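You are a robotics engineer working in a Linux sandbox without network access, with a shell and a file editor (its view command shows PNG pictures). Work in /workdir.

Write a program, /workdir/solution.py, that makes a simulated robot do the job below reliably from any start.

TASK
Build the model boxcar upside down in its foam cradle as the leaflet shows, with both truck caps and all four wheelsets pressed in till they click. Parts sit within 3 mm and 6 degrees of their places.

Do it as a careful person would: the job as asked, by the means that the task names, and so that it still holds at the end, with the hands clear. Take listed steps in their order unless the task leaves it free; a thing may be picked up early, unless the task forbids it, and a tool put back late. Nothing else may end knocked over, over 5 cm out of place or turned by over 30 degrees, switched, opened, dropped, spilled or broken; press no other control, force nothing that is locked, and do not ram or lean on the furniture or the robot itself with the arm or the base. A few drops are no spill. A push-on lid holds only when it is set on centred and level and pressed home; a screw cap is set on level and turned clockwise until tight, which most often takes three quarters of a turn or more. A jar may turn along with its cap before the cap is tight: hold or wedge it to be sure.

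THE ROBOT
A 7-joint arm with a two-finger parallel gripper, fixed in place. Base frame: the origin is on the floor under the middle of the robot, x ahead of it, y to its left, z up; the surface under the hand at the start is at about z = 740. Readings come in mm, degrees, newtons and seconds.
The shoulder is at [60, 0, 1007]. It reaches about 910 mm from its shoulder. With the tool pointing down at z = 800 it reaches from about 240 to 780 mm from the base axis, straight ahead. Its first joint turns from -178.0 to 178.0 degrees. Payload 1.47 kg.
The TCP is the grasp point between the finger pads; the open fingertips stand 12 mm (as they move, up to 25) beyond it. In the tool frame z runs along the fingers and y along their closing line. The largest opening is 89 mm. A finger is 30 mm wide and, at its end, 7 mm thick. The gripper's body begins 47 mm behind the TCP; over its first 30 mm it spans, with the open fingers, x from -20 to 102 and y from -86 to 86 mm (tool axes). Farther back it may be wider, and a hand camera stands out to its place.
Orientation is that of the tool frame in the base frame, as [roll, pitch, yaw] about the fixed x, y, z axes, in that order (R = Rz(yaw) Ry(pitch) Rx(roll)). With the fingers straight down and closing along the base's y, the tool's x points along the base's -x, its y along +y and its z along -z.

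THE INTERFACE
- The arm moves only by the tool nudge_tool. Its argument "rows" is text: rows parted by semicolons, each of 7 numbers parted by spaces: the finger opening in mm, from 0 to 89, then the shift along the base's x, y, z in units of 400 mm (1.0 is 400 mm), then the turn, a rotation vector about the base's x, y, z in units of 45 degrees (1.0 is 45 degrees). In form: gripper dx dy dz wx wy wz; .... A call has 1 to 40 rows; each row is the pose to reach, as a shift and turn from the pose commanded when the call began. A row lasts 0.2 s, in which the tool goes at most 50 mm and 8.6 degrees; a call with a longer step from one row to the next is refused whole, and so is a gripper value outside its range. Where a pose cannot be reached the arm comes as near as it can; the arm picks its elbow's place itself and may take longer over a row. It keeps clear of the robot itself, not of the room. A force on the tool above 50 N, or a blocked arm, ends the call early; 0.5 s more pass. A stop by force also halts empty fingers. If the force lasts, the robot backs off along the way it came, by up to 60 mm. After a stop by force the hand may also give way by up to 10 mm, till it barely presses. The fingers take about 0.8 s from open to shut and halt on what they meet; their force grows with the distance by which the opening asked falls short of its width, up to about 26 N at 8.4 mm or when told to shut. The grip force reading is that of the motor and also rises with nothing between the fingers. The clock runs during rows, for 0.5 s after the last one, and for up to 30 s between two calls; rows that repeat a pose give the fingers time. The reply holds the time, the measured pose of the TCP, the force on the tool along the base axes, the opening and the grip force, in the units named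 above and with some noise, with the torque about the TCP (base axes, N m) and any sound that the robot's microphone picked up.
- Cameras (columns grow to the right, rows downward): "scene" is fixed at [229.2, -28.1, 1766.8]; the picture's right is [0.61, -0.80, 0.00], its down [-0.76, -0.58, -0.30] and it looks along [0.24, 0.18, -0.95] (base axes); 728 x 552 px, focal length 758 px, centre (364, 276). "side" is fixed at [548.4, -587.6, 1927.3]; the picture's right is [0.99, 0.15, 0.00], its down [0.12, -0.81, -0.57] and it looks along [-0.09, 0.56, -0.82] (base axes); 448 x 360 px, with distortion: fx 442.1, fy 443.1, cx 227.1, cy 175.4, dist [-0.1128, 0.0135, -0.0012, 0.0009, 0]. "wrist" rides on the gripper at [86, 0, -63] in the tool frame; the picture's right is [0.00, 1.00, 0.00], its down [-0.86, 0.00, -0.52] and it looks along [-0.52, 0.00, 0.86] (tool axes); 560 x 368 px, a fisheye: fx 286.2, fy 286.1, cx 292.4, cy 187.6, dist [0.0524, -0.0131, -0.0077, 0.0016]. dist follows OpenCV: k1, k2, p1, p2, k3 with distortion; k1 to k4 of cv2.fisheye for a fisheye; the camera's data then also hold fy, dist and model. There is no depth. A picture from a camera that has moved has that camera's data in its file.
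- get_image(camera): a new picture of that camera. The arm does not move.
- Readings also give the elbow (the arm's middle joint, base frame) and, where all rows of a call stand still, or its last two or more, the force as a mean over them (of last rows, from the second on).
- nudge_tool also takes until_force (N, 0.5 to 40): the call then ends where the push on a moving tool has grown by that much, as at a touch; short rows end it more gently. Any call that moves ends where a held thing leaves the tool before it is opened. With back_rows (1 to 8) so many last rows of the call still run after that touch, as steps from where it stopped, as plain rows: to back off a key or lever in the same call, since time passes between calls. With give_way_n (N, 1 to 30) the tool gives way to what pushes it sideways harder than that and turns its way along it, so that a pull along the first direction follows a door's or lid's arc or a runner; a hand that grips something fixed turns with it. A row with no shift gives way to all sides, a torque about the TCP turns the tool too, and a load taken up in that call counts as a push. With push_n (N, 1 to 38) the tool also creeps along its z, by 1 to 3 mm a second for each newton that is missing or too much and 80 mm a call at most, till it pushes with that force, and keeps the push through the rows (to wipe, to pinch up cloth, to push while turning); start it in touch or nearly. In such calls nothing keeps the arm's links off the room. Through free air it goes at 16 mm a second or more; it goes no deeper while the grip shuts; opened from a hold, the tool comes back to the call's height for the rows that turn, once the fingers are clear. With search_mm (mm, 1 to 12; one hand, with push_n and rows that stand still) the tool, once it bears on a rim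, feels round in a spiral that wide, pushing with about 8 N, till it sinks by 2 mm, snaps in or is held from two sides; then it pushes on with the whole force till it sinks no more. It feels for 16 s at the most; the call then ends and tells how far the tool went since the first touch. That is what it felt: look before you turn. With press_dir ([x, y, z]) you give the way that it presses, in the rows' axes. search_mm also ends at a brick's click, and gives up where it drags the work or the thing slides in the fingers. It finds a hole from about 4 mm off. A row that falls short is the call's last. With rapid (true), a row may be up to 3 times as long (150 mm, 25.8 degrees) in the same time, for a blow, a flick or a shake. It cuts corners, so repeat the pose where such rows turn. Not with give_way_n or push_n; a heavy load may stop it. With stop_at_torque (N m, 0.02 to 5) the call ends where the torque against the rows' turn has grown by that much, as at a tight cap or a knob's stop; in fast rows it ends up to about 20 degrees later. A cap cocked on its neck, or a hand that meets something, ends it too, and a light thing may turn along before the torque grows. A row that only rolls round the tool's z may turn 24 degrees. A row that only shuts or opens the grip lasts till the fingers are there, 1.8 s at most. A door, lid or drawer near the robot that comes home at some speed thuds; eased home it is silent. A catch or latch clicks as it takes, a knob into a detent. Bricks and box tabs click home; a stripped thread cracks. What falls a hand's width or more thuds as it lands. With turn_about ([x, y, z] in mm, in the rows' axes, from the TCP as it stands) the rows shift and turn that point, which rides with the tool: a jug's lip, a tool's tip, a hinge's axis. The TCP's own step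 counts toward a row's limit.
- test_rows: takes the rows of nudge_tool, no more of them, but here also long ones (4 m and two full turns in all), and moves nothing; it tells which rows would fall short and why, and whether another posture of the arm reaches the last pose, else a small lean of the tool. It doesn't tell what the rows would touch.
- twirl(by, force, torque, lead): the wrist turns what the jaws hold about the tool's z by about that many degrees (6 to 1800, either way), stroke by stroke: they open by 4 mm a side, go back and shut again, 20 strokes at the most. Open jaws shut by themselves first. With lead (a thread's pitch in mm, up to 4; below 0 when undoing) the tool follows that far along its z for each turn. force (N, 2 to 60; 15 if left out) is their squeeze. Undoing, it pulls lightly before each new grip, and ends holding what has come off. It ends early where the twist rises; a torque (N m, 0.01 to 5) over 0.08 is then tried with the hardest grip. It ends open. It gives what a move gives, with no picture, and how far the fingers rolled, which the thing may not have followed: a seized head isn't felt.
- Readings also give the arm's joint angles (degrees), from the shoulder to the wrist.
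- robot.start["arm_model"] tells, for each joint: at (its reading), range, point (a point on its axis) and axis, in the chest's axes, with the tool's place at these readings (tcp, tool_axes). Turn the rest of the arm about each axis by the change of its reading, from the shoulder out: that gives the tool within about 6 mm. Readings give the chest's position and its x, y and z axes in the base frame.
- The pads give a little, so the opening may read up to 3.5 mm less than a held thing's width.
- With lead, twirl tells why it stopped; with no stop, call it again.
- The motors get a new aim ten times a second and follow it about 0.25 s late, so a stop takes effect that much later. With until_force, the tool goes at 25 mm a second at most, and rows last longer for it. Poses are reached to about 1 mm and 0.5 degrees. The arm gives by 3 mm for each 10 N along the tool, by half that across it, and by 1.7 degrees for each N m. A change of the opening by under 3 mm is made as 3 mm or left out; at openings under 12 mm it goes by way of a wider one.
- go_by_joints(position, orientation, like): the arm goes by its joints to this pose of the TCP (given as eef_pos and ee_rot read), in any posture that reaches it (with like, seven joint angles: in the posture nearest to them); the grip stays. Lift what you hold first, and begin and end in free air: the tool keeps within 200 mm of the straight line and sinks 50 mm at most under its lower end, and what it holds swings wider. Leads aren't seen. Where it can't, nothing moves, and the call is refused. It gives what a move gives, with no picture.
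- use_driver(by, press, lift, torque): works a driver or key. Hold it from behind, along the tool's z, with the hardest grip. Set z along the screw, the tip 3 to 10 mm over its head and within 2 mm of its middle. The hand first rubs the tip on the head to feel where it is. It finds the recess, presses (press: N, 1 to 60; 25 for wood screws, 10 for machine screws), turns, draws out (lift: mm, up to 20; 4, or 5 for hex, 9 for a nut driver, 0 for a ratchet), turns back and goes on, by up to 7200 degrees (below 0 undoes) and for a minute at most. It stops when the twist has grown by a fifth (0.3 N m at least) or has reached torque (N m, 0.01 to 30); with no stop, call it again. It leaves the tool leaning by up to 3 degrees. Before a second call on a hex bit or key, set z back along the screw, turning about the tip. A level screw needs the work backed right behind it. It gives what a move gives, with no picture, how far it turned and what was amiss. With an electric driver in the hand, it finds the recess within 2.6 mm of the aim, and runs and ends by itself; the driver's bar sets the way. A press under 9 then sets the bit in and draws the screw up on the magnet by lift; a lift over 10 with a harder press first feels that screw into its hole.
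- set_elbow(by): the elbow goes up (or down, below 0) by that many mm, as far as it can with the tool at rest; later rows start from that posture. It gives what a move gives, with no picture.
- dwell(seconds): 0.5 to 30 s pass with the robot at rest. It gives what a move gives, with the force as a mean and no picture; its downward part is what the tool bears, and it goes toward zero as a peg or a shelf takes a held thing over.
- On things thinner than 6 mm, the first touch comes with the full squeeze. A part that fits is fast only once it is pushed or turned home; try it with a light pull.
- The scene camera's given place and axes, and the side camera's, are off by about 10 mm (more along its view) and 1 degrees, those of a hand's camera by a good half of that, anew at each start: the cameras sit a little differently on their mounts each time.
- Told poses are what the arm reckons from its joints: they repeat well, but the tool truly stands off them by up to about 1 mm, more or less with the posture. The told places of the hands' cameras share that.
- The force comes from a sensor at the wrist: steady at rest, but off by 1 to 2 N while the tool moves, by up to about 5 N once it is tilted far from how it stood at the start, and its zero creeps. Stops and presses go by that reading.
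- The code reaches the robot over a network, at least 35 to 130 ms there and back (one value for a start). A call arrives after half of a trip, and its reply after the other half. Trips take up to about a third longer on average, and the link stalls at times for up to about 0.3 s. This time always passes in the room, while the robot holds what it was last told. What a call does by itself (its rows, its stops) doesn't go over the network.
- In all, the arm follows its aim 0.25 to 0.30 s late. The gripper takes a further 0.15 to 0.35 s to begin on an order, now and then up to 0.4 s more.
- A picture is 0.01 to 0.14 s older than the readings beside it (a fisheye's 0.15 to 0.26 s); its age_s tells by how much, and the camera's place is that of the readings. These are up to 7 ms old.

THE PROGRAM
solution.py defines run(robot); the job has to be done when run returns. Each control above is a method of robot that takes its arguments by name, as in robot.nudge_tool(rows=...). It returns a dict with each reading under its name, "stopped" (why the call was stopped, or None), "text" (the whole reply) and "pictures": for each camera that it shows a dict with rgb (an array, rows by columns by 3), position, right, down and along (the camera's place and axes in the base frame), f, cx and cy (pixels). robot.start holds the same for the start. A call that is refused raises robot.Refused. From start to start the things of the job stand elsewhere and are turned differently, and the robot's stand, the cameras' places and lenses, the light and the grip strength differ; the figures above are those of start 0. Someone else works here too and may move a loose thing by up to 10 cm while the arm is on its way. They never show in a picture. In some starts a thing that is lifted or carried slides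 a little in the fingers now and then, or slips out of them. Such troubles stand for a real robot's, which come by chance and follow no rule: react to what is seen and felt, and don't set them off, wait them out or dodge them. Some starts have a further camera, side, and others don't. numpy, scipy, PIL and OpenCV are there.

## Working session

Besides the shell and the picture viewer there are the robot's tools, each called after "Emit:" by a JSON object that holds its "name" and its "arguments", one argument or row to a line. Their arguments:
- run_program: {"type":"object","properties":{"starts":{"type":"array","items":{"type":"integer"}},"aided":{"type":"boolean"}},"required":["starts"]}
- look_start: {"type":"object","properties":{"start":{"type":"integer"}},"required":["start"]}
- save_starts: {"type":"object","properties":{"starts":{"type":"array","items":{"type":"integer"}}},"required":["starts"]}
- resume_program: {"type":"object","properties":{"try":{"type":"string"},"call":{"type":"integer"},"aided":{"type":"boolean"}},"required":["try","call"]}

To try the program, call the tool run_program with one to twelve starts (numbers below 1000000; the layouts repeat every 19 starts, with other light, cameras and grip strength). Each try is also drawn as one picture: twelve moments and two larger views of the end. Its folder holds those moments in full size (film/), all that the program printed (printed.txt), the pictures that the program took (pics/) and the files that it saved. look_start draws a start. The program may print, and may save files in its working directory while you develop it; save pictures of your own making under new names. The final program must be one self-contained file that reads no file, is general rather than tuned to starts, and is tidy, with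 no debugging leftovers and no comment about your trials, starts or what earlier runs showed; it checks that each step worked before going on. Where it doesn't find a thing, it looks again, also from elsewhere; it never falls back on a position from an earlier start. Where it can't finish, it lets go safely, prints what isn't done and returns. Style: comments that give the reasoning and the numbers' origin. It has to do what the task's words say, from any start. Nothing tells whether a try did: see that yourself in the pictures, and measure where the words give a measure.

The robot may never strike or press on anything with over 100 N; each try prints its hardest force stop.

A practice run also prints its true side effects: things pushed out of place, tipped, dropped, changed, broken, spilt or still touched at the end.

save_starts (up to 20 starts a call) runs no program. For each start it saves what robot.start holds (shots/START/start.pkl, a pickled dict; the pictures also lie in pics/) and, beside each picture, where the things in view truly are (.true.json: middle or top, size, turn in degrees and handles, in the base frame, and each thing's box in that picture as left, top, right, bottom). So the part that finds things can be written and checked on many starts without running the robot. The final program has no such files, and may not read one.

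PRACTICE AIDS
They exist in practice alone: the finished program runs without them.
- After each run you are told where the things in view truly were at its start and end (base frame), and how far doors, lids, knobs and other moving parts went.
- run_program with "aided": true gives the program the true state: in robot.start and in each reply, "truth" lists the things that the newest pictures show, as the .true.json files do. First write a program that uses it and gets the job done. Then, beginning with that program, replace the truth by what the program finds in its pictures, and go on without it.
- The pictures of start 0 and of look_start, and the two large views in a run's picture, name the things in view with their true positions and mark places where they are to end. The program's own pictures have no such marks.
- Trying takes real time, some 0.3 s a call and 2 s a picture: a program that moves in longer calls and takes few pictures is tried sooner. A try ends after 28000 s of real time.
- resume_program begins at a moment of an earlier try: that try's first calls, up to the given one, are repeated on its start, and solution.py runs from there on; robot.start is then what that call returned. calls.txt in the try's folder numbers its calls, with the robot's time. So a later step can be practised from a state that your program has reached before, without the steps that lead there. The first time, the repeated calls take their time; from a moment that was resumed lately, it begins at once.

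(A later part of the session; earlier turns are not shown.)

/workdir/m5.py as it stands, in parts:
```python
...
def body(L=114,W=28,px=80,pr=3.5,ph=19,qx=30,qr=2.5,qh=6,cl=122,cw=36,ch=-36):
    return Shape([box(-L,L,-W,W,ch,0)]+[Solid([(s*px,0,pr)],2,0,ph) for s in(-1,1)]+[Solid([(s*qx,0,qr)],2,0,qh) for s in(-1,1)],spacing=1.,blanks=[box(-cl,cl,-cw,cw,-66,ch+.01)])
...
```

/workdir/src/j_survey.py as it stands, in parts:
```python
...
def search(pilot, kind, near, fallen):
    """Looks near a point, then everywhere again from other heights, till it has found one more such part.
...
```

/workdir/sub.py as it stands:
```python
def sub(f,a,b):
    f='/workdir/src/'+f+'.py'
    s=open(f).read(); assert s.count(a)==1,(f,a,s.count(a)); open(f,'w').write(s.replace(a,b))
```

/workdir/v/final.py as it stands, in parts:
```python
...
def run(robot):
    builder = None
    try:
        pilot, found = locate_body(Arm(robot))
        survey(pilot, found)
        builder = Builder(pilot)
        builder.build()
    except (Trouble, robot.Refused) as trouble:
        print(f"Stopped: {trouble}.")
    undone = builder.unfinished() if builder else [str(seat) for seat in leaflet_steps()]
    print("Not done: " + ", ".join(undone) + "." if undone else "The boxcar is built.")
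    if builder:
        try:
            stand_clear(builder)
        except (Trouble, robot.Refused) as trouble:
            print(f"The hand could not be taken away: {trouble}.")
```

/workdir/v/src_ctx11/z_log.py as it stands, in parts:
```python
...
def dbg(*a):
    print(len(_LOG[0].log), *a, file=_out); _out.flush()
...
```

```bash
cd /workdir; python - <<'E'
from sub import sub
s=open('src/a_geom.py').read()
doc='''"""Builds the model boxcar upside down in its cradle, in the order of the leaflet.

The parts fit with about half a millimetre of play, and the cameras' told places are off by ten
times that. So the hand's camera is first calibrated on the body. Each part is then lined up in one
picture that shows both the part in the jaws and its seat, where the errors of camera and arm cancel.
Parts are lowered by touch and looked at once they are let go; caps and wheelsets are pressed till
their click is heard. A part that has slipped or been moved is searched for and taken again.
"""

'''
open('src/a_geom.py','w').write(doc+s)
s=open('src/j_survey.py').read().rstrip()+'\n\n\n'; open('src/j_survey.py','w').write(s)
s=open('src/k_build.py').read().rstrip()+'\n\n\n'; open('src/k_build.py','w').write(s)
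s=open('src/l_main.py').read().lstrip('\n'); open('src/l_main.py','w').write(s)
sub('l_main','''    except (Trouble, robot.Refused) as trouble:
        print(f"Stopped: {trouble}.")
''','''    except Exception as trouble:  # whatever has gone wrong, the hand is to let go and stand clear
        print(f"Stopped: {trouble}.")
        dbg(traceback.format_exc())
''')
E
python strip.py v/final.py; ./mk.sh y0 z_log; sed -n 1,12p v/final.py | cut -c1-60 | head -3; grep -n -i "start\b\|trial\|tried\|runs\b\|earlier" v/final.py | grep "#\|\"\"\"" | cut -c1-150
```

```text
2494 lines; leftovers []
long []
unused local _tool in suits
unused local _obstacles in suits
2558 solution.py
"""Builds the model boxcar upside down in its cradle, in the

The parts fit with about half a millimetre of play, and the 
473:    """How much of the change in the picture runs along these normals, 0 to 1; little if it is faint."""
716:            # The forearm's axis runs 12.75 degrees steeper than the line from the elbow to the wrist.
780:    """Poses from start (left out) to end, turning the way that keeps the last joint in its range."""
828:        """Runs through the poses, a row each, and tells whether nothing ended that early."""
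1026:            """A start that seems to be within something is forgiven, but less so with each millimetre from it."""
1076:        """The hand may start among the shelves, its camera tucked behind their post. It feels its way out."""
1207:    """How well each point lies on an edge of the picture that runs in its direction: 0 to 1."""
1439:            self.in_hand = inv(self.in_part) @ flat(yaw=turn * (kind is CAP))  # x runs along the pads
```

Emit:
{"name": "run_program", "arguments": {
  "starts": [353,354,355,356,357,358,359,360,361,362,363,364]
}}

```text
start 353: the program ran to its end; ended at 907 s after 490 calls; force stops 0; side effects: none; picture: runs/041_start353/film.png
truly, at the start (base frame, mm): steel weight middle [415.0, 292.0, 744.0], turned 129.0 degrees; underframe middle [529.0, 123.0, 746.0], turned 160.0 degrees; knuckle coupler middle [432.0, 521.0, 745.0], turned -2.0 degrees; truck frame middle [729.0, 89.0, 748.0], turned -3.0 degrees; knuckle coupler middle [416.0, 436.0, 745.0], turned -151.0 degrees; truck frame middle [843.0, 101.0, 748.0], turned 72.0 degrees; truck cap middle [346.0, 443.0, 745.0], turned 142.0 degrees; wheelset middle [684.0, -72.0, 751.0], turned -12.0 degrees; wheelset middle [904.0, -3.0, 750.0], turned -46.0 degrees; truck cap middle [282.0, 316.0, 745.0], turned -163.0 degrees; wheelset middle [598.0, -25.0, 750.0], turned -6.0 degrees; wheelset middle [779.0, -145.0, 750.0], turned -39.0 degrees; boxcar body middle [601.0, 233.0, 785.0], turned -45.0 degrees; boxcar leaflet middle [701.0, 333.0, 885.0], turned -45.0 degrees
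truly, at the end (base frame, mm): steel weight middle [603.0, 234.0, 808.0], turned 135.0 degrees; underframe middle [602.0, 234.0, 810.0], turned 135.0 degrees; knuckle coupler middle [533.0, 304.0, 813.0], turned 134.0 degrees; truck frame middle [545.0, 290.0, 819.0], turned 136.0 degrees; knuckle coupler middle [672.0, 164.0, 813.0], turned -45.0 degrees; truck frame middle [658.0, 177.0, 819.0], turned 136.0 degrees; truck cap middle [659.0, 177.0, 822.0], turned 97.0 degrees; wheelset middle [533.0, 303.0, 822.0], turned 136.0 degrees; wheelset middle [671.0, 165.0, 822.0], turned -44.0 degrees; truck cap middle [546.0, 290.0, 822.0], turned 169.0 degrees; wheelset middle [558.0, 278.0, 822.0], turned 135.0 degrees; wheelset middle [645.0, 190.0, 822.0], turned -44.0 degrees; boxcar leaflet middle [701.0, 333.0, 885.0], turned -45.0 degrees; boxcar body middle [602.0, 234.0, 785.0], turned -45.0 degrees; wheelset holder middle [703.0, -14.0, 743.0], turned -42.0 degrees
The boxcar is built.
cpu 154 calls 490 pics 80

start 354: the program ran to its end; ended at 923 s after 493 calls; force stops 0; side effects: none; picture: runs/041_start354/film.png
truly, at the start (base frame, mm): steel weight middle [417.0, 11.0, 744.0], turned -123.0 degrees; underframe middle [353.0, -168.0, 746.0], turned -92.0 degrees; knuckle coupler middle [312.0, -2.0, 745.0], turned -37.0 degrees; truck frame middle [457.0, -396.0, 748.0], turned 81.0 degrees; knuckle coupler middle [259.0, -61.0, 745.0], turned -90.0 degrees; truck frame middle [438.0, -497.0, 748.0], turned 27.0 degrees; truck cap middle [540.0, 67.0, 745.0], turned -95.0 degrees; wheelset middle [339.0, -339.0, 750.0], turned 92.0 degrees; wheelset middle [560.0, -524.0, 750.0], turned -45.0 degrees; truck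 cap middle [345.0, 146.0, 745.0], turned 165.0 degrees; wheelset middle [281.0, -212.0, 750.0], turned -74.0 degrees; wheelset middle [286.0, -594.0, 750.0], turned 102.0 degrees; hinge middle [545.0, 336.0, 1101.0], turned -82.0 degrees; coach bolt middle [355.0, 414.0, 1109.0], turned -63.0 degrees
truly, at the end (base frame, mm): steel weight middle [441.0, -211.0, 808.0], turned -90.0 degrees; underframe middle [441.0, -211.0, 810.0], turned -90.0 degrees; knuckle coupler middle [441.0, -112.0, 813.0], turned 89.0 degrees; truck frame middle [441.0, -290.0, 819.0], turned 91.0 degrees; knuckle coupler middle [441.0, -310.0, 813.0], turned -90.0 degrees; truck frame middle [441.0, -131.0, 819.0], turned 90.0 degrees; truck cap middle [441.0, -131.0, 822.0], turned -143.0 degrees; wheelset middle [441.0, -149.0, 822.0], turned 90.0 degrees; wheelset middle [441.0, -308.0, 822.0], turned -89.0 degrees; truck cap middle [441.0, -291.0, 822.0], turned 157.0 degrees; wheelset middle [441.0, -113.0, 822.0], turned 90.0 degrees; wheelset middle [441.0, -272.0, 822.0], turned 91.0 degrees; boxcar leaflet middle [582.0, -210.0, 885.0], turned -90.0 degrees; boxcar body middle [441.0, -211.0, 785.0], turned -90.0 degrees; wheelset holder middle [330.0, -460.0, 743.0], turned -90.0 degrees
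LOST underframe 77
The boxcar is built.
cpu 156 calls 493 pics 84

start 355: the program ran to its end; ended at 1172 s after 621 calls; force stops 0; side effects: none; picture: runs/041_start355/film.png
truly, at the start (base frame, mm): steel weight middle [161.0, 480.0, 744.0], turned 58.0 degrees; underframe middle [301.0, 279.0, 746.0], turned -35.0 degrees; knuckle coupler middle [341.0, 345.0, 745.0], turned 122.0 degrees; truck frame middle [745.0, 206.0, 748.0], turned 105.0 degrees; knuckle coupler middle [82.0, 492.0, 745.0], turned -76.0 degrees; truck frame middle [628.0, 233.0, 748.0], turned 134.0 degrees; truck cap middle [191.0, 389.0, 745.0], turned -39.0 degrees; wheelset middle [455.0, 71.0, 750.0], turned 48.0 degrees; wheelset middle [539.0, 211.0, 750.0], turned -19.0 degrees; truck cap middle [208.0, 703.0, 745.0], turned -19.0 degrees; wheelset middle [596.0, 20.0, 750.0], turned -48.0 degrees; wheelset middle [647.0, 64.0, 750.0], turned -61.0 degrees; wheelset holder middle [488.0, 120.0, 743.0], turned -45.0 degrees; boxcar body middle [389.0, 375.0, 785.0], turned -45.0 degrees; boxcar leaflet middle [489.0, 475.0, 885.0], turned -45.0 degrees; stone abutment middle [647.0, -10.0, 770.0], turned -45.0 degrees
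truly, at the end (base frame, mm): steel weight middle [389.0, 376.0, 808.0], turned 135.0 degrees; underframe middle [390.0, 375.0, 810.0], turned -45.0 degrees; knuckle coupler middle [459.0, 306.0, 813.0], turned -45.0 degrees; truck frame middle [446.0, 319.0, 819.0], turned -43.0 degrees; knuckle coupler middle [320.0, 445.0, 813.0], turned 134.0 degrees; truck frame middle [333.0, 432.0, 819.0], turned -46.0 degrees; truck cap middle [333.0, 432.0, 822.0], turned -46.0 degrees; wheelset middle [459.0, 307.0, 822.0], turned 136.0 degrees; wheelset middle [320.0, 445.0, 822.0], turned -46.0 degrees; truck cap middle [446.0, 319.0, 822.0], turned -107.0 degrees; wheelset middle [345.0, 419.0, 822.0], turned -46.0 degrees; wheelset middle [433.0, 331.0, 822.0], turned 137.0 degrees; boxcar leaflet middle [489.0, 475.0, 885.0], turned -45.0 degrees; boxcar body middle [390.0, 376.0, 785.0], turned -45.0 degrees; wheelset holder middle [488.0, 120.0, 743.0], turned -45.0 degrees
LOST coupler 103
LOST wheelset 380
The boxcar is built.
cpu 245 calls 621 pics 112

start 356: the program ran to its end; ended at 1143 s after 632 calls; force stops 0; side effects: none; picture: runs/041_start356/film.png
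truly, at the start (base frame, mm): steel weight middle [456.0, 463.0, 744.0], turned 71.0 degrees; underframe middle [459.0, 45.0, 746.0], turned -43.0 degrees; knuckle coupler middle [440.0, 323.0, 745.0], turned 61.0 degrees; truck frame middle [698.0, 67.0, 748.0], turned 100.0 degrees; knuckle coupler middle [256.0, 340.0, 745.0], turned 131.0 degrees; truck frame middle [800.0, 7.0, 748.0], turned -21.0 degrees; truck cap middle [328.0, 302.0, 745.0], turned 56.0 degrees; wheelset middle [541.0, 79.0, 750.0], turned -130.0 degrees; wheelset middle [827.0, -80.0, 750.0], turned -158.0 degrees; truck cap middle [393.0, 475.0, 745.0], turned 121.0 degrees; wheelset middle [419.0, 203.0, 750.0], turned 47.0 degrees; wheelset middle [695.0, -150.0, 750.0], turned 7.0 degrees; boxcar leaflet middle [666.0, 298.0, 885.0], turned -45.0 degrees; boxcar body middle [566.0, 198.0, 785.0], turned -45.0 degrees; coach bolt middle [65.0, 579.0, 1109.0], turned -18.0 degrees
truly, at the end (base frame, mm): steel weight middle [567.0, 198.0, 808.0], turned -45.0 degrees; underframe middle [567.0, 199.0, 810.0], turned -45.0 degrees; knuckle coupler middle [636.0, 128.0, 813.0], turned -45.0 degrees; truck frame middle [510.0, 255.0, 819.0], turned 135.0 degrees; knuckle coupler middle [497.0, 268.0, 813.0], turned 135.0 degrees; truck frame middle [623.0, 142.0, 819.0], turned -45.0 degrees; truck cap middle [510.0, 255.0, 822.0], turned 34.0 degrees; wheelset middle [497.0, 268.0, 822.0], turned -45.0 degrees; wheelset middle [610.0, 154.0, 822.0], turned 135.0 degrees; truck cap middle [623.0, 142.0, 822.0], turned 75.0 degrees; wheelset middle [636.0, 129.0, 822.0], turned 135.0 degrees; wheelset middle [523.0, 242.0, 822.0], turned 135.0 degrees; boxcar leaflet middle [666.0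, 298.0, 885.0], turned -45.0 degrees; boxcar body middle [567.0, 198.0, 785.0], turned -45.0 degrees; wheelset holder middle [665.0, -56.0, 743.0], turned -45.0 degrees
The boxcar is built.
cpu 216 calls 632 pics 114

start 357: the program ran to its end; ended at 908 s after 496 calls; force stops 0; side effects: none; picture: runs/041_start357/film.png
truly, at the start (base frame, mm): steel weight middle [570.0, 407.0, 744.0], turned 17.0 degrees; underframe middle [425.0, 79.0, 746.0], turned -77.0 degrees; knuckle coupler middle [378.0, 410.0, 745.0], turned -1.0 degrees; truck frame middle [651.0, -243.0, 748.0], turned -1.0 degrees; knuckle coupler middle [385.0, 333.0, 745.0], turned 139.0 degrees; truck frame middle [601.0, -155.0, 748.0], turned 155.0 degrees; truck cap middle [459.0, 444.0, 745.0], turned 33.0 degrees; wheelset middle [506.0, -227.0, 750.0], turned 88.0 degrees; wheelset middle [378.0, -111.0, 750.0], turned -163.0 degrees; truck cap middle [401.0, 267.0, 745.0], turned 133.0 degrees; wheelset middle [512.0, -137.0, 750.0], turned 66.0 degrees; wheelset middle [392.0, -241.0, 750.0], turned -147.0 degrees; boxcar body middle [540.0, 90.0, 785.0], turned -90.0 degrees; boxcar leaflet middle [668.0, 120.0, 885.0], turned -90.0 degrees; wheelset holder middle [430.0, -160.0, 743.0], turned -90.0 degrees
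truly, at the end (base frame, mm): steel weight middle [541.0, 91.0, 808.0], turned 90.0 degrees; underframe middle [541.0, 90.0, 810.0], turned -90.0 degrees; knuckle coupler middle [541.0, 189.0, 813.0], turned 90.0 degrees; truck frame middle [541.0, 170.0, 819.0], turned -90.0 degrees; knuckle coupler middle [541.0, -8.0, 813.0], turned -89.0 degrees; truck frame middle [541.0, 10.0, 819.0], turned 92.0 degrees; truck cap middle [541.0, 10.0, 822.0], turned 36.0 degrees; wheelset middle [540.0, 28.0, 822.0], turned 92.0 degrees; wheelset middle [541.0, -8.0, 822.0], turned -88.0 degrees; truck cap middle [541.0, 170.0, 822.0], turned 115.0 degrees; wheelset middle [541.0, 188.0, 822.0], turned 90.0 degrees; wheelset middle [541.0, 152.0, 822.0], turned -90.0 degrees; boxcar leaflet middle [668.0, 120.0, 885.0], turned -90.0 degrees; boxcar body middle [541.0, 90.0, 785.0], turned -90.0 degrees; wheelset holder middle [430.0, -160.0, 743.0], turned -90.0 degrees
The boxcar is built.
cpu 135 calls 496 pics 82

start 358: the program ran to its end; ended at 947 s after 501 calls; force stops 0; side effects: none; picture: runs/041_start358/film.png
truly, at the start (base frame, mm): steel weight middle [388.0, 266.0, 744.0], turned -167.0 degrees; underframe middle [480.0, 103.0, 746.0], turned -39.0 degrees; knuckle coupler middle [323.0, 402.0, 745.0], turned 80.0 degrees; truck frame middle [728.0, 29.0, 748.0], turned -66.0 degrees; knuckle coupler middle [358.0, 520.0, 745.0], turned 86.0 degrees; truck frame middle [860.0, 71.0, 748.0], turned -90.0 degrees; truck cap middle [217.0, 336.0, 745.0], turned 172.0 degrees; wheelset middle [619.0, -77.0, 750.0], turned -135.0 degrees; wheelset middle [717.0, -200.0, 750.0], turned -20.0 degrees; truck cap middle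 [449.0, 220.0, 745.0], turned 151.0 degrees; wheelset middle [790.0, -90.0, 750.0], turned 139.0 degrees; wheelset middle [764.0, -156.0, 750.0], turned -97.0 degrees; boxcar leaflet middle [670.0, 277.0, 885.0], turned -46.0 degrees; boxcar body middle [566.0, 198.0, 785.0], turned -45.0 degrees
truly, at the end (base frame, mm): steel weight middle [567.0, 198.0, 808.0], turned -45.0 degrees; underframe middle [567.0, 198.0, 810.0], turned -45.0 degrees; knuckle coupler middle [497.0, 268.0, 813.0], turned 134.0 degrees; truck frame middle [623.0, 142.0, 819.0], turned -44.0 degrees; knuckle coupler middle [637.0, 129.0, 813.0], turned -45.0 degrees; truck frame middle [510.0, 255.0, 819.0], turned 134.0 degrees; truck cap middle [510.0, 255.0, 822.0], turned -172.0 degrees; wheelset middle [523.0, 242.0, 822.0], turned -46.0 degrees; wheelset middle [610.0, 154.0, 822.0], turned -44.0 degrees; truck cap middle [623.0, 142.0, 822.0], turned -137.0 degrees; wheelset middle [498.0, 268.0, 822.0], turned 134.0 degrees; wheelset middle [636.0, 129.0, 822.0], turned -44.0 degrees; boxcar leaflet middle [670.0, 277.0, 885.0], turned -46.0 degrees; boxcar body middle [567.0, 198.0, 785.0], turned -45.0 degrees; wheelset holder middle [665.0, -56.0, 743.0], turned -45.0 degrees
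The boxcar is built.
cpu 152 calls 501 pics 82

start 359: the program ran to its end; ended at 913 s after 490 calls; force stops 0; side effects: none; picture: runs/041_start359/film.png
truly, at the start (base frame, mm): steel weight middle [311.0, 474.0, 744.0], turned 59.0 degrees; underframe middle [379.0, 181.0, 746.0], turned 133.0 degrees; knuckle coupler middle [266.0, 293.0, 745.0], turned 86.0 degrees; truck frame middle [739.0, 95.0, 748.0], turned -27.0 degrees; knuckle coupler middle [416.0, 39.0, 745.0], turned 143.0 degrees; truck frame middle [657.0, 39.0, 748.0], turned -43.0 degrees; truck cap middle [179.0, 300.0, 745.0], turned -83.0 degrees; wheelset middle [686.0, -160.0, 750.0], turned -2.0 degrees; wheelset middle [603.0, -148.0, 750.0], turned -87.0 degrees; truck cap middle [331.0, 138.0, 745.0], turned 15.0 degrees; wheelset middle [831.0, 43.0, 750.0], turned -100.0 degrees; wheelset middle [799.0, -42.0, 750.0], turned -165.0 degrees; wheelset holder middle [594.0, -56.0, 743.0], turned -45.0 degrees; boxcar body middle [495.0, 198.0, 785.0], turned -45.0 degrees; boxcar leaflet middle [578.0, 306.0, 885.0], turned -45.0 degrees
truly, at the end (base frame, mm): steel weight middle [496.0, 198.0, 808.0], turned 135.0 degrees; underframe middle [496.0, 199.0, 810.0], turned 135.0 degrees; knuckle coupler middle [566.0, 129.0, 813.0], turned -44.0 degrees; truck frame middle [552.0, 142.0, 819.0], turned -44.0 degrees; knuckle coupler middle [427.0, 268.0, 813.0], turned 135.0 degrees; truck frame middle [440.0, 255.0, 819.0], turned 135.0 degrees; truck cap middle [439.0, 255.0, 822.0], turned -116.0 degrees; wheelset middle [427.0, 268.0, 822.0], turned 135.0 degrees; wheelset middle [452.0, 242.0, 822.0], turned -45.0 degrees; truck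 cap middle [553.0, 142.0, 822.0], turned 11.0 degrees; wheelset middle [539.0, 154.0, 822.0], turned -44.0 degrees; wheelset middle [565.0, 129.0, 822.0], turned 136.0 degrees; boxcar leaflet middle [578.0, 306.0, 885.0], turned -45.0 degrees; boxcar body middle [496.0, 198.0, 785.0], turned -45.0 degrees; wheelset holder middle [594.0, -56.0, 743.0], turned -45.0 degrees
The boxcar is built.
cpu 138 calls 490 pics 80

start 360: the program ran to its end; ended at 824 s after 455 calls; force stops 0; side effects: none; picture: runs/041_start360/film.png
truly, at the start (base frame, mm): steel weight middle [271.0, 543.0, 744.0], turned 51.0 degrees; underframe middle [353.0, 301.0, 746.0], turned 129.0 degrees; knuckle coupler middle [346.0, 461.0, 745.0], turned -19.0 degrees; truck frame middle [652.0, 144.0, 748.0], turned 113.0 degrees; knuckle coupler middle [330.0, 412.0, 745.0], turned -51.0 degrees; truck frame middle [806.0, 112.0, 748.0], turned 177.0 degrees; truck cap middle [269.0, 421.0, 745.0], turned 79.0 degrees; wheelset middle [719.0, 188.0, 750.0], turned -8.0 degrees; wheelset middle [540.0, 180.0, 751.0], turned 103.0 degrees; truck cap middle [395.0, 498.0, 745.0], turned 63.0 degrees; wheelset middle [596.0, 217.0, 750.0], turned 176.0 degrees; wheelset middle [473.0, 169.0, 750.0], turned -151.0 degrees; boxcar leaflet middle [589.0, 438.0, 885.0], turned -45.0 degrees; boxcar body middle [495.0, 339.0, 785.0], turned -45.0 degrees; wheelset holder middle [594.0, 85.0, 743.0], turned -45.0 degrees
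truly, at the end (base frame, mm): steel weight middle [496.0, 340.0, 808.0], turned 135.0 degrees; underframe middle [496.0, 340.0, 810.0], turned 135.0 degrees; knuckle coupler middle [426.0, 410.0, 813.0], turned 135.0 degrees; truck frame middle [439.0, 396.0, 819.0], turned 134.0 degrees; knuckle coupler middle [566.0, 270.0, 813.0], turned -45.0 degrees; truck frame middle [552.0, 283.0, 819.0], turned 135.0 degrees; truck cap middle [439.0, 396.0, 822.0], turned 66.0 degrees; wheelset middle [539.0, 296.0, 822.0], turned -45.0 degrees; wheelset middle [427.0, 409.0, 822.0], turned -46.0 degrees; truck cap middle [552.0, 283.0, 822.0], turned -73.0 degrees; wheelset middle [565.0, 270.0, 822.0], turned 134.0 degrees; wheelset middle [452.0, 383.0, 822.0], turned -46.0 degrees; boxcar leaflet middle [589.0, 438.0, 885.0], turned -45.0 degrees; boxcar body middle [496.0, 340.0, 785.0], turned -45.0 degrees; wheelset holder middle [594.0, 85.0, 743.0], turned -45.0 degrees
The boxcar is built.
cpu 139 calls 455 pics 70

start 361: the program ran to its end; ended at 949 s after 519 calls; force stops 0; side effects: none; picture: runs/041_start361/film.png
truly, at the start (base frame, mm): steel weight middle [290.0, 265.0, 744.0], turned 55.0 degrees; underframe middle [389.0, 155.0, 746.0], turned -44.0 degrees; knuckle coupler middle [296.0, 353.0, 745.0], turned 63.0 degrees; truck frame middle [711.0, 74.0, 748.0], turned -12.0 degrees; knuckle coupler middle [243.0, 385.0, 745.0], turned 44.0 degrees; truck frame middle [472.0, -42.0, 748.0], turned -61.0 degrees; truck cap middle [416.0, 206.0, 745.0], turned 50.0 degrees; wheelset middle [803.0, 37.0, 750.0], turned 28.0 degrees; wheelset middle [610.0, 55.0, 750.0], turned -15.0 degrees; truck cap middle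 [347.0, 441.0, 745.0], turned -160.0 degrees; wheelset middle [677.0, -58.0, 750.0], turned 41.0 degrees; wheelset middle [566.0, -132.0, 750.0], turned -158.0 degrees; boxcar body middle [495.0, 198.0, 785.0], turned -45.0 degrees; boxcar leaflet middle [569.0, 304.0, 885.0], turned -44.0 degrees
truly, at the end (base frame, mm): steel weight middle [496.0, 198.0, 808.0], turned 135.0 degrees; underframe middle [497.0, 198.0, 810.0], turned -45.0 degrees; knuckle coupler middle [566.0, 129.0, 813.0], turned -45.0 degrees; truck frame middle [552.0, 142.0, 819.0], turned -45.0 degrees; knuckle coupler middle [427.0, 268.0, 813.0], turned 134.0 degrees; truck frame middle [440.0, 255.0, 819.0], turned -45.0 degrees; truck cap middle [440.0, 255.0, 822.0], turned -36.0 degrees; wheelset middle [565.0, 129.0, 822.0], turned -45.0 degrees; wheelset middle [427.0, 268.0, 822.0], turned -45.0 degrees; truck cap middle [553.0, 142.0, 822.0], turned -146.0 degrees; wheelset middle [452.0, 242.0, 822.0], turned 135.0 degrees; wheelset middle [539.0, 155.0, 822.0], turned -45.0 degrees; boxcar leaflet middle [569.0, 304.0, 885.0], turned -44.0 degrees; boxcar body middle [496.0, 198.0, 785.0], turned -45.0 degrees; wheelset holder middle [594.0, -56.0, 743.0], turned -45.0 degrees
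The boxcar is built.
cpu 157 calls 519 pics 84

start 362: the program ran to its end; ended at 882 s after 487 calls; force stops 0; side effects: none; picture: runs/041_start362/film.png
truly, at the start (base frame, mm): steel weight middle [318.0, 576.0, 744.0], turned -127.0 degrees; underframe middle [291.0, 287.0, 746.0], turned 162.0 degrees; knuckle coupler middle [69.0, 479.0, 745.0], turned 9.0 degrees; truck frame middle [567.0, 172.0, 748.0], turned 101.0 degrees; knuckle coupler middle [193.0, 568.0, 745.0], turned 155.0 degrees; truck frame middle [431.0, 74.0, 748.0], turned 124.0 degrees; truck cap middle [85.0, 424.0, 745.0], turned -176.0 degrees; wheelset middle [380.0, 136.0, 750.0], turned 16.0 degrees; wheelset middle [543.0, -9.0, 750.0], turned 58.0 degrees; truck cap middle [117.0, 626.0, 745.0], turned -66.0 degrees; wheelset middle [620.0, 54.0, 750.0], turned -150.0 degrees; wheelset middle [517.0, 222.0, 750.0], turned 131.0 degrees; coach bolt middle [-112.0, 756.0, 1109.0], turned -18.0 degrees
truly, at the end (base frame, mm): steel weight middle [389.0, 376.0, 808.0], turned -45.0 degrees; underframe middle [389.0, 376.0, 810.0], turned 135.0 degrees; knuckle coupler middle [320.0, 446.0, 813.0], turned 135.0 degrees; truck frame middle [333.0, 432.0, 819.0], turned 135.0 degrees; knuckle coupler middle [459.0, 306.0, 813.0], turned -46.0 degrees; truck frame middle [445.0, 319.0, 819.0], turned 134.0 degrees; truck cap middle [333.0, 432.0, 822.0], turned 153.0 degrees; wheelset middle [320.0, 445.0, 822.0], turned 136.0 degrees; wheelset middle [345.0, 419.0, 822.0], turned 135.0 degrees; truck cap middle [446.0, 319.0, 822.0], turned -115.0 degrees; wheelset middle [458.0, 306.0, 822.0], turned -46.0 degrees; wheelset middle [433.0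, 332.0, 822.0], turned 134.0 degrees; boxcar body middle [389.0, 376.0, 785.0], turned -45.0 degrees; boxcar leaflet middle [542.0, 414.0, 885.0], turned -45.0 degrees; wheelset holder middle [488.0, 120.0, 743.0], turned -45.0 degrees
The boxcar is built.
cpu 142 calls 487 pics 82

start 363: the program ran to its end; ended at 836 s after 463 calls; force stops 0; side effects: none; picture: runs/041_start363/film.png
truly, at the start (base frame, mm): steel weight middle [343.0, 503.0, 744.0], turned 165.0 degrees; underframe middle [276.0, 288.0, 746.0], turned -50.0 degrees; knuckle coupler middle [270.0, 466.0, 745.0], turned -154.0 degrees; truck frame middle [762.0, 105.0, 748.0], turned 103.0 degrees; knuckle coupler middle [171.0, 419.0, 745.0], turned -136.0 degrees; truck frame middle [748.0, -17.0, 748.0], turned 86.0 degrees; truck cap middle [183.0, 284.0, 745.0], turned 168.0 degrees; wheelset middle [508.0, 19.0, 752.0], turned 90.0 degrees; wheelset middle [454.0, 60.0, 750.0], turned -149.0 degrees; truck cap middle [128.0, 358.0, 745.0], turned -30.0 degrees; wheelset middle [514.0, -56.0, 752.0], turned -31.0 degrees; wheelset middle [601.0, 17.0, 750.0], turned -169.0 degrees; wheelset holder middle [570.0, -52.0, 743.0], turned -47.0 degrees; boxcar body middle [460.0, 233.0, 785.0], turned -45.0 degrees; boxcar leaflet middle [574.0, 306.0, 885.0], turned -47.0 degrees
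truly, at the end (base frame, mm): steel weight middle [461.0, 234.0, 808.0], turned 135.0 degrees; underframe middle [461.0, 234.0, 810.0], turned -45.0 degrees; knuckle coupler middle [530.0, 164.0, 813.0], turned -45.0 degrees; truck frame middle [517.0, 178.0, 819.0], turned 137.0 degrees; knuckle coupler middle [391.0, 303.0, 813.0], turned 135.0 degrees; truck frame middle [404.0, 291.0, 819.0], turned 135.0 degrees; truck cap middle [404.0, 290.0, 822.0], turned 145.0 degrees; wheelset middle [417.0, 278.0, 822.0], turned 134.0 degrees; wheelset middle [391.0, 303.0, 822.0], turned -45.0 degrees; truck cap middle [517.0, 177.0, 822.0], turned -95.0 degrees; wheelset middle [504.0, 190.0, 822.0], turned -43.0 degrees; wheelset middle [530.0, 165.0, 822.0], turned 137.0 degrees; boxcar leaflet middle [574.0, 306.0, 885.0], turned -47.0 degrees; boxcar body middle [461.0, 234.0, 785.0], turned -45.0 degrees; wheelset holder middle [570.0, -51.0, 743.0], turned -47.0 degrees
The boxcar is built.
cpu 136 calls 463 pics 74

start 364: the program ran to its end; ended at 1112 s after 596 calls; force stops 0; side effects: none; picture: runs/041_start364/film.png
truly, at the start (base frame, mm): steel weight middle [416.0, 544.0, 744.0], turned -109.0 degrees; underframe middle [422.0, 193.0, 746.0], turned 138.0 degrees; knuckle coupler middle [317.0, 438.0, 745.0], turned 170.0 degrees; truck frame middle [557.0, 177.0, 748.0], turned 132.0 degrees; knuckle coupler middle [434.0, 295.0, 745.0], turned 97.0 degrees; truck frame middle [739.0, 75.0, 748.0], turned -105.0 degrees; truck cap middle [194.0, 471.0, 745.0], turned 114.0 degrees; wheelset middle [655.0, -80.0, 750.0], turned 140.0 degrees; wheelset middle [786.0, 197.0, 750.0], turned -39.0 degrees; truck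 cap middle [392.0, 455.0, 745.0], turned -31.0 degrees; wheelset middle [745.0, -36.0, 750.0], turned 68.0 degrees; wheelset middle [880.0, 111.0, 750.0], turned 32.0 degrees; coach bolt middle [29.0, 685.0, 1109.0], turned -18.0 degrees; hinge middle [218.0, 764.0, 1101.0], turned -37.0 degrees
truly, at the end (base frame, mm): steel weight middle [531.0, 305.0, 808.0], turned -45.0 degrees; underframe middle [531.0, 305.0, 810.0], turned 135.0 degrees; knuckle coupler middle [461.0, 374.0, 813.0], turned 135.0 degrees; truck frame middle [587.0, 248.0, 819.0], turned 135.0 degrees; knuckle coupler middle [600.0, 235.0, 813.0], turned -45.0 degrees; truck frame middle [474.0, 361.0, 819.0], turned -45.0 degrees; truck cap middle [587.0, 248.0, 822.0], turned 114.0 degrees; wheelset middle [487.0, 349.0, 822.0], turned -45.0 degrees; wheelset middle [574.0, 261.0, 822.0], turned -45.0 degrees; truck cap middle [474.0, 361.0, 822.0], turned -41.0 degrees; wheelset middle [462.0, 374.0, 822.0], turned 135.0 degrees; wheelset middle [600.0, 235.0, 822.0], turned -45.0 degrees; boxcar leaflet middle [627.0, 396.0, 885.0], turned -45.0 degrees; boxcar body middle [531.0, 305.0, 785.0], turned -45.0 degrees; wheelset holder middle [629.0, 50.0, 743.0], turned -45.0 degrees
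LOST wheelset 501
The boxcar is built.
cpu 183 calls 596 pics 94
```

```bash
cd /workdir; ls runs/041_start355; cat > t_odd.sh <<'E'
#!/bin/bash
# the unusual lines of some tries
for r in "$@"; do echo == $r; grep -v "measure\|off \[\|final\|things\|search.*\[\]$" runs/$r/dev.txt | grep -v "down False\|shut\|press\|check" | grep -v "approach.*slide -\?[05] skew 0.*True$" | awk '!($2=="sunk" && $NF<2.2)' | sed 's/moved \[.*\]//; s/  */ /g' | cut -c1-110 | head -${N:-26}; done
E
chmod +x t_odd.sh; ./t_odd.sh 041_start355 041_start356 041_start364; grep -h "press truck cap" runs/041_start*/dev.txt | awk '{print $NF}' | tr '\n' ' '; grep -h "press wheelset" runs/041_start*/dev.txt | grep -v "\['snap'\]\|\['click'\]" | head
```

```text
calls.txt
dev.txt
film
film.png
log.pkl
pics
printed.txt
solution.py
== 041_start355
103 LOST coupler [-215.51 -124.86 71.66]
107 search coupler [-215.21 -125.28] [0.88]
116 examine coupler [-246. -96. 5.] -> [-245. -95. 6.] flat 0 [0.73, 0.72] 0.93
154 examine coupler [-12. -55. 5.] -> [-12. -55. 6.] flat 0 [0.7, 0.68] 0.9
157 approach coupler w54.5 turn 90 tilt 0 slide 12 skew 0 agree 0.96 True
160 down True -2.93
166 set down [ -8.2 -127.76 22.58] lean 0 -> 0 True 0.5 54.4
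193 sunk coupler at the right end 15.76
200 sunk coupler at the right end 15.63
253 set down [349.07 41.91 31.75] lean 0 -> 0 True 0.6 4.0
330 set down [-294.96 59.61 28.23] lean 12 -> 0 True -0.1 13.7
380 LOST wheelset [-61.81 -30.77 130.96]
396 search wheelset [-254.53 0.85] [0.54]
526 approach wheelset w37.4 turn 180 tilt 0 slide 5 skew 0 agree 0.22 False
550 examine wheelset [-86. -38. 31.] -> [-81. -47. 22.] askew 58 [0.46, -0.23] 0.77
553 approach wheelset pinch w21 tilt 0 incline -27 cost 61 rel 21
561 set down [-134. -87.1 58.89] lean 14 -> 1 True 0.1 20.8
573 examine wheelset [-120. -89. 10.] -> [-115. -82. 11.] flat 0 [0.34, 0.34] 0.77
== 041_start356
39 approach steel weight w22 turn 0 tilt 12 slide -9 skew -30 agree 0.79 True
42 down True -2.53
49 set down [-279.94 24.33 28.23] lean 12 -> 0 True 1.6 22.1
58 search steel weight [-270.12 60.19] [0.81]
61 approach steel weight w22 turn 180 tilt 0 slide 9 skew 0 agree 0.8 True
98 search underframe [ -75.46 -134.36] [0.79]
108 examine underframe [ -41. -149. 7.] -> [ -41. -149. 6.] flat 0 [0.33, 0.34] 0.77
150 sunk coupler at the left end 15.73
157 sunk coupler at the left end 15.53
243 set down [ -13.79 -131.1 33.33] lean 12 -> 0 True 0.2 4.0
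410 sunk wheelset at the left end 4.12
424 sunk wheelset at the left end 3.25
438 sunk wheelset at the left end 4.15
452 sunk wheelset at the left end 6.58
456 set down [-174.27 0.52 37.53] lean 12 -> 0 True 0.4 37.3
469 examine wheelset [-180. 1. 10.] -> [-194. 3. 11.] flat 0 [0.16, 0.14] 0.67
478 examine wheelset [-194. 3. 11.] -> [-194. 3. 11.] flat 0 [0.23, 0.21] 0.72
487 square 0.0 47.9
623 square 0.0 47.9
== 041_start364
46 approach steel weight w22 turn 0 tilt 12 slide -12 skew -15 agree 0.95 True
49 down True -2.06
57 search steel weight [-250.2 89. ] [0.86]
62 approach steel weight w22 turn 180 tilt -24 slide -5 skew -30 agree 0.5 True
66 search steel weight [-335.03 51.22] [0.77]
71 approach steel weight w22 turn 180 tilt -24 slide -5 skew -30 agree 0.57 True
80 set down [-280.72 78.63 29.59] lean 24 -> 0 True 3.0 22.1
96 examine steel weight [-270. 61. 4.] -> [-282. 57. 5.] flat 0 [0.49, 0.49] 0.75
184 down True -0.71
190 set down [ -11.41 -133.78 25.7 ] lean 0 -> 0 True 0.5 16.8
258 set down [ 88.83 -140.97 31.75] lean 0 -> 0 True 0.2 4.0
447 set down [212. -15.96 29.76] lean 34 -> 0 True -0.4 20.8
496 approach wheelset w4 turn 0 tilt 34 slide 9 skew 0 agree 0.69 True
501 LOST wheelset [365.91 108.44 72.46]
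505 search wheelset [366.15 107.43] [0.66]
509 approach wheelset w4 turn 0 tilt 43 slide 9 skew 0 agree 0.79 True
517 set down [254.08 -38.35 42.13] lean 43 -> 0 True 0.3 4.0
524 approach wheelset w37.4 turn 180 tilt 0 slide 0 skew 0 agree 0.35 False
547 sunk wheelset at the right end 5.87
587 square 0.0 48.0
0.5 0.4 0.5 0.4 0.4 0.6 0.5 0.3 0.8 0.7 0.6 0.6 0.2 0.2 0.7 0.5 0.4 0.4 0.7 0.6 0.7 0.8 0.7 0.6 
```

```bash
cd /workdir; ls; cat mk.sh; cat strip.py; wc -l solution.py src/*.py
```

```text
__pycache__
_lib.py
cal0.pkl
cases.py
det.pkl
dev.py
dev.txt
drops.py
g.pkl
lay.py
m1.py
m2.py
m3.py
m4.py
m5.py
m6.py
m7.py
map.py
mk.sh
mont.py
pics
runs
shots
solution.py
src
start0
state.py
strip.py
sub.py
t_313.py
t_323.py
t_326.py
t_326b.py
t_334.py
t_345.py
t_all.py
t_body.py
t_cap.py
t_coup.py
t_det.py
t_det2.py
t_det3.py
t_down.py
t_escape.py
t_fk.py
t_furn.py
t_furn2.py
t_gap.py
t_grasp.py
t_hand.py
t_hint.py
t_ins.py
t_ins2.py
t_leaf.py
t_leaf2.py
t_leaf3.py
t_leaf4.py
t_leave.py
t_log.py
t_lump.py
t_miss.py
t_moved.py
t_odd.sh
t_pics.py
t_pier.py
t_pier2.py
t_pinch.py
t_plan.py
t_post.py
t_press.py
t_rack.py
t_rack2.py
t_route.py
t_slack.py
t_slack2.py
t_slack3.py
t_slips.py
t_starts.py
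t_stops.py
t_stray.py
t_table.py
truth.py
v
#!/bin/bash
# usage: mk.sh main...   builds solution.py from the modules
cd /workdir
cat src/[a-l]_*.py $(for m in "$@"; do echo src/$m.py; done) > solution.py && python -m py_compile solution.py && wc -l solution.py
"""Builds the final solution.py from src/, without the development lines."""
import glob,re,sys,ast,collections
src=''.join(open(f).read() for f in sorted(glob.glob('/workdir/src/[a-l]_*.py')))
src=re.sub(r"    def __str__\(self\): return [^\n]*\n\n","",src)
DEV=("dbg(","NOTE","snap(","print('LOST'","self.dev =","options[-1].dev","bench = pilot.bench; NOTE")
src=''.join(l for l in src.splitlines(True) if not l.strip().startswith(DEV)).rstrip()+"\n"
out=sys.argv[1]; open(out,'w').write(src)
tree=ast.parse(src); L=src.splitlines()
print(len(L),'lines; leftovers',re.findall(r"dbg|NOTE|HOOK|\.dev\b|snap\(",src))
print('long',[(i+1,len(l)) for i,l in enumerate(L) if len(l)>120])
loads=collections.Counter(n.id for n in ast.walk(tree) if isinstance(n,ast.Name) and isinstance(n.ctx,ast.Load))
attrs=collections.Counter(n.attr for n in ast.walk(tree) if isinstance(n,ast.Attribute) and isinstance(n.ctx,ast.Load))
for n in ast.walk(tree):
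    if isinstance(n,(ast.FunctionDef,ast.ClassDef)) and not loads[n.name] and not attrs[n.name] and not n.name.startswith('__') and n.name!='run': print('unused def',n.name)
    if isinstance(n,ast.Attribute) and isinstance(n.ctx,ast.Store) and not attrs[n.attr]: print('unused attr',n.attr,n.lineno)
    if isinstance(n,ast.FunctionDef):
        used={m.id for m in ast.walk(n) if isinstance(m,ast.Name) and isinstance(m.ctx,ast.Load)}
        for name in {m.id for m in ast.walk(n) if isinstance(m,ast.Name) and isinstance(m.ctx,ast.Store)}|{a.arg for a in n.args.args}:
            if name not in used and name not in('_','self'): print('unused local',name,'in',n.name)
for n in tree.body:
    if isinstance(n,ast.Assign):
        for m in ast.walk(n):
            if isinstance(m,ast.Name) and isinstance(m.ctx,ast.Store) and not loads[m.id]: print('unused global',m.id)
for i in range(len(L)-3):
    if L[i].startswith(('def ','class ','# ----','@')) and i>2 and not L[i-1].startswith(('@','#')) and (L[i-1] or (L[i-2] and not L[i-2].startswith('#')) or not L[i-3] and not L[i-2] and not L[i-1]): print('spacing',i+1,L[i][:40])
  2558 solution.py
   106 src/a_geom.py
   152 src/b_shape.py
   142 src/c_parts.py
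   241 src/d_fit.py
   124 src/e_room.py
   121 src/f_arm.py
   234 src/g_pilot.py
   286 src/h_find.py
   233 src/i_grasp.py
   218 src/i_stray.py
   109 src/j_survey.py
   534 src/k_build.py
    29 src/l_main.py
    28 src/x1.py
    38 src/x2.py
    41 src/x3.py
    31 src/xbase.py
     1 src/y0.py
    28 src/y1.py
    13 src/y10.py
    26 src/y2.py
    45 src/y3.py
    20 src/y4.py
    13 src/y5.py
     9 src/y6.py
    56 src/y7.py
    30 src/y8.py
    14 src/y9.py
    10 src/y_state.py
    28 src/z_log.py
  5518 total
```

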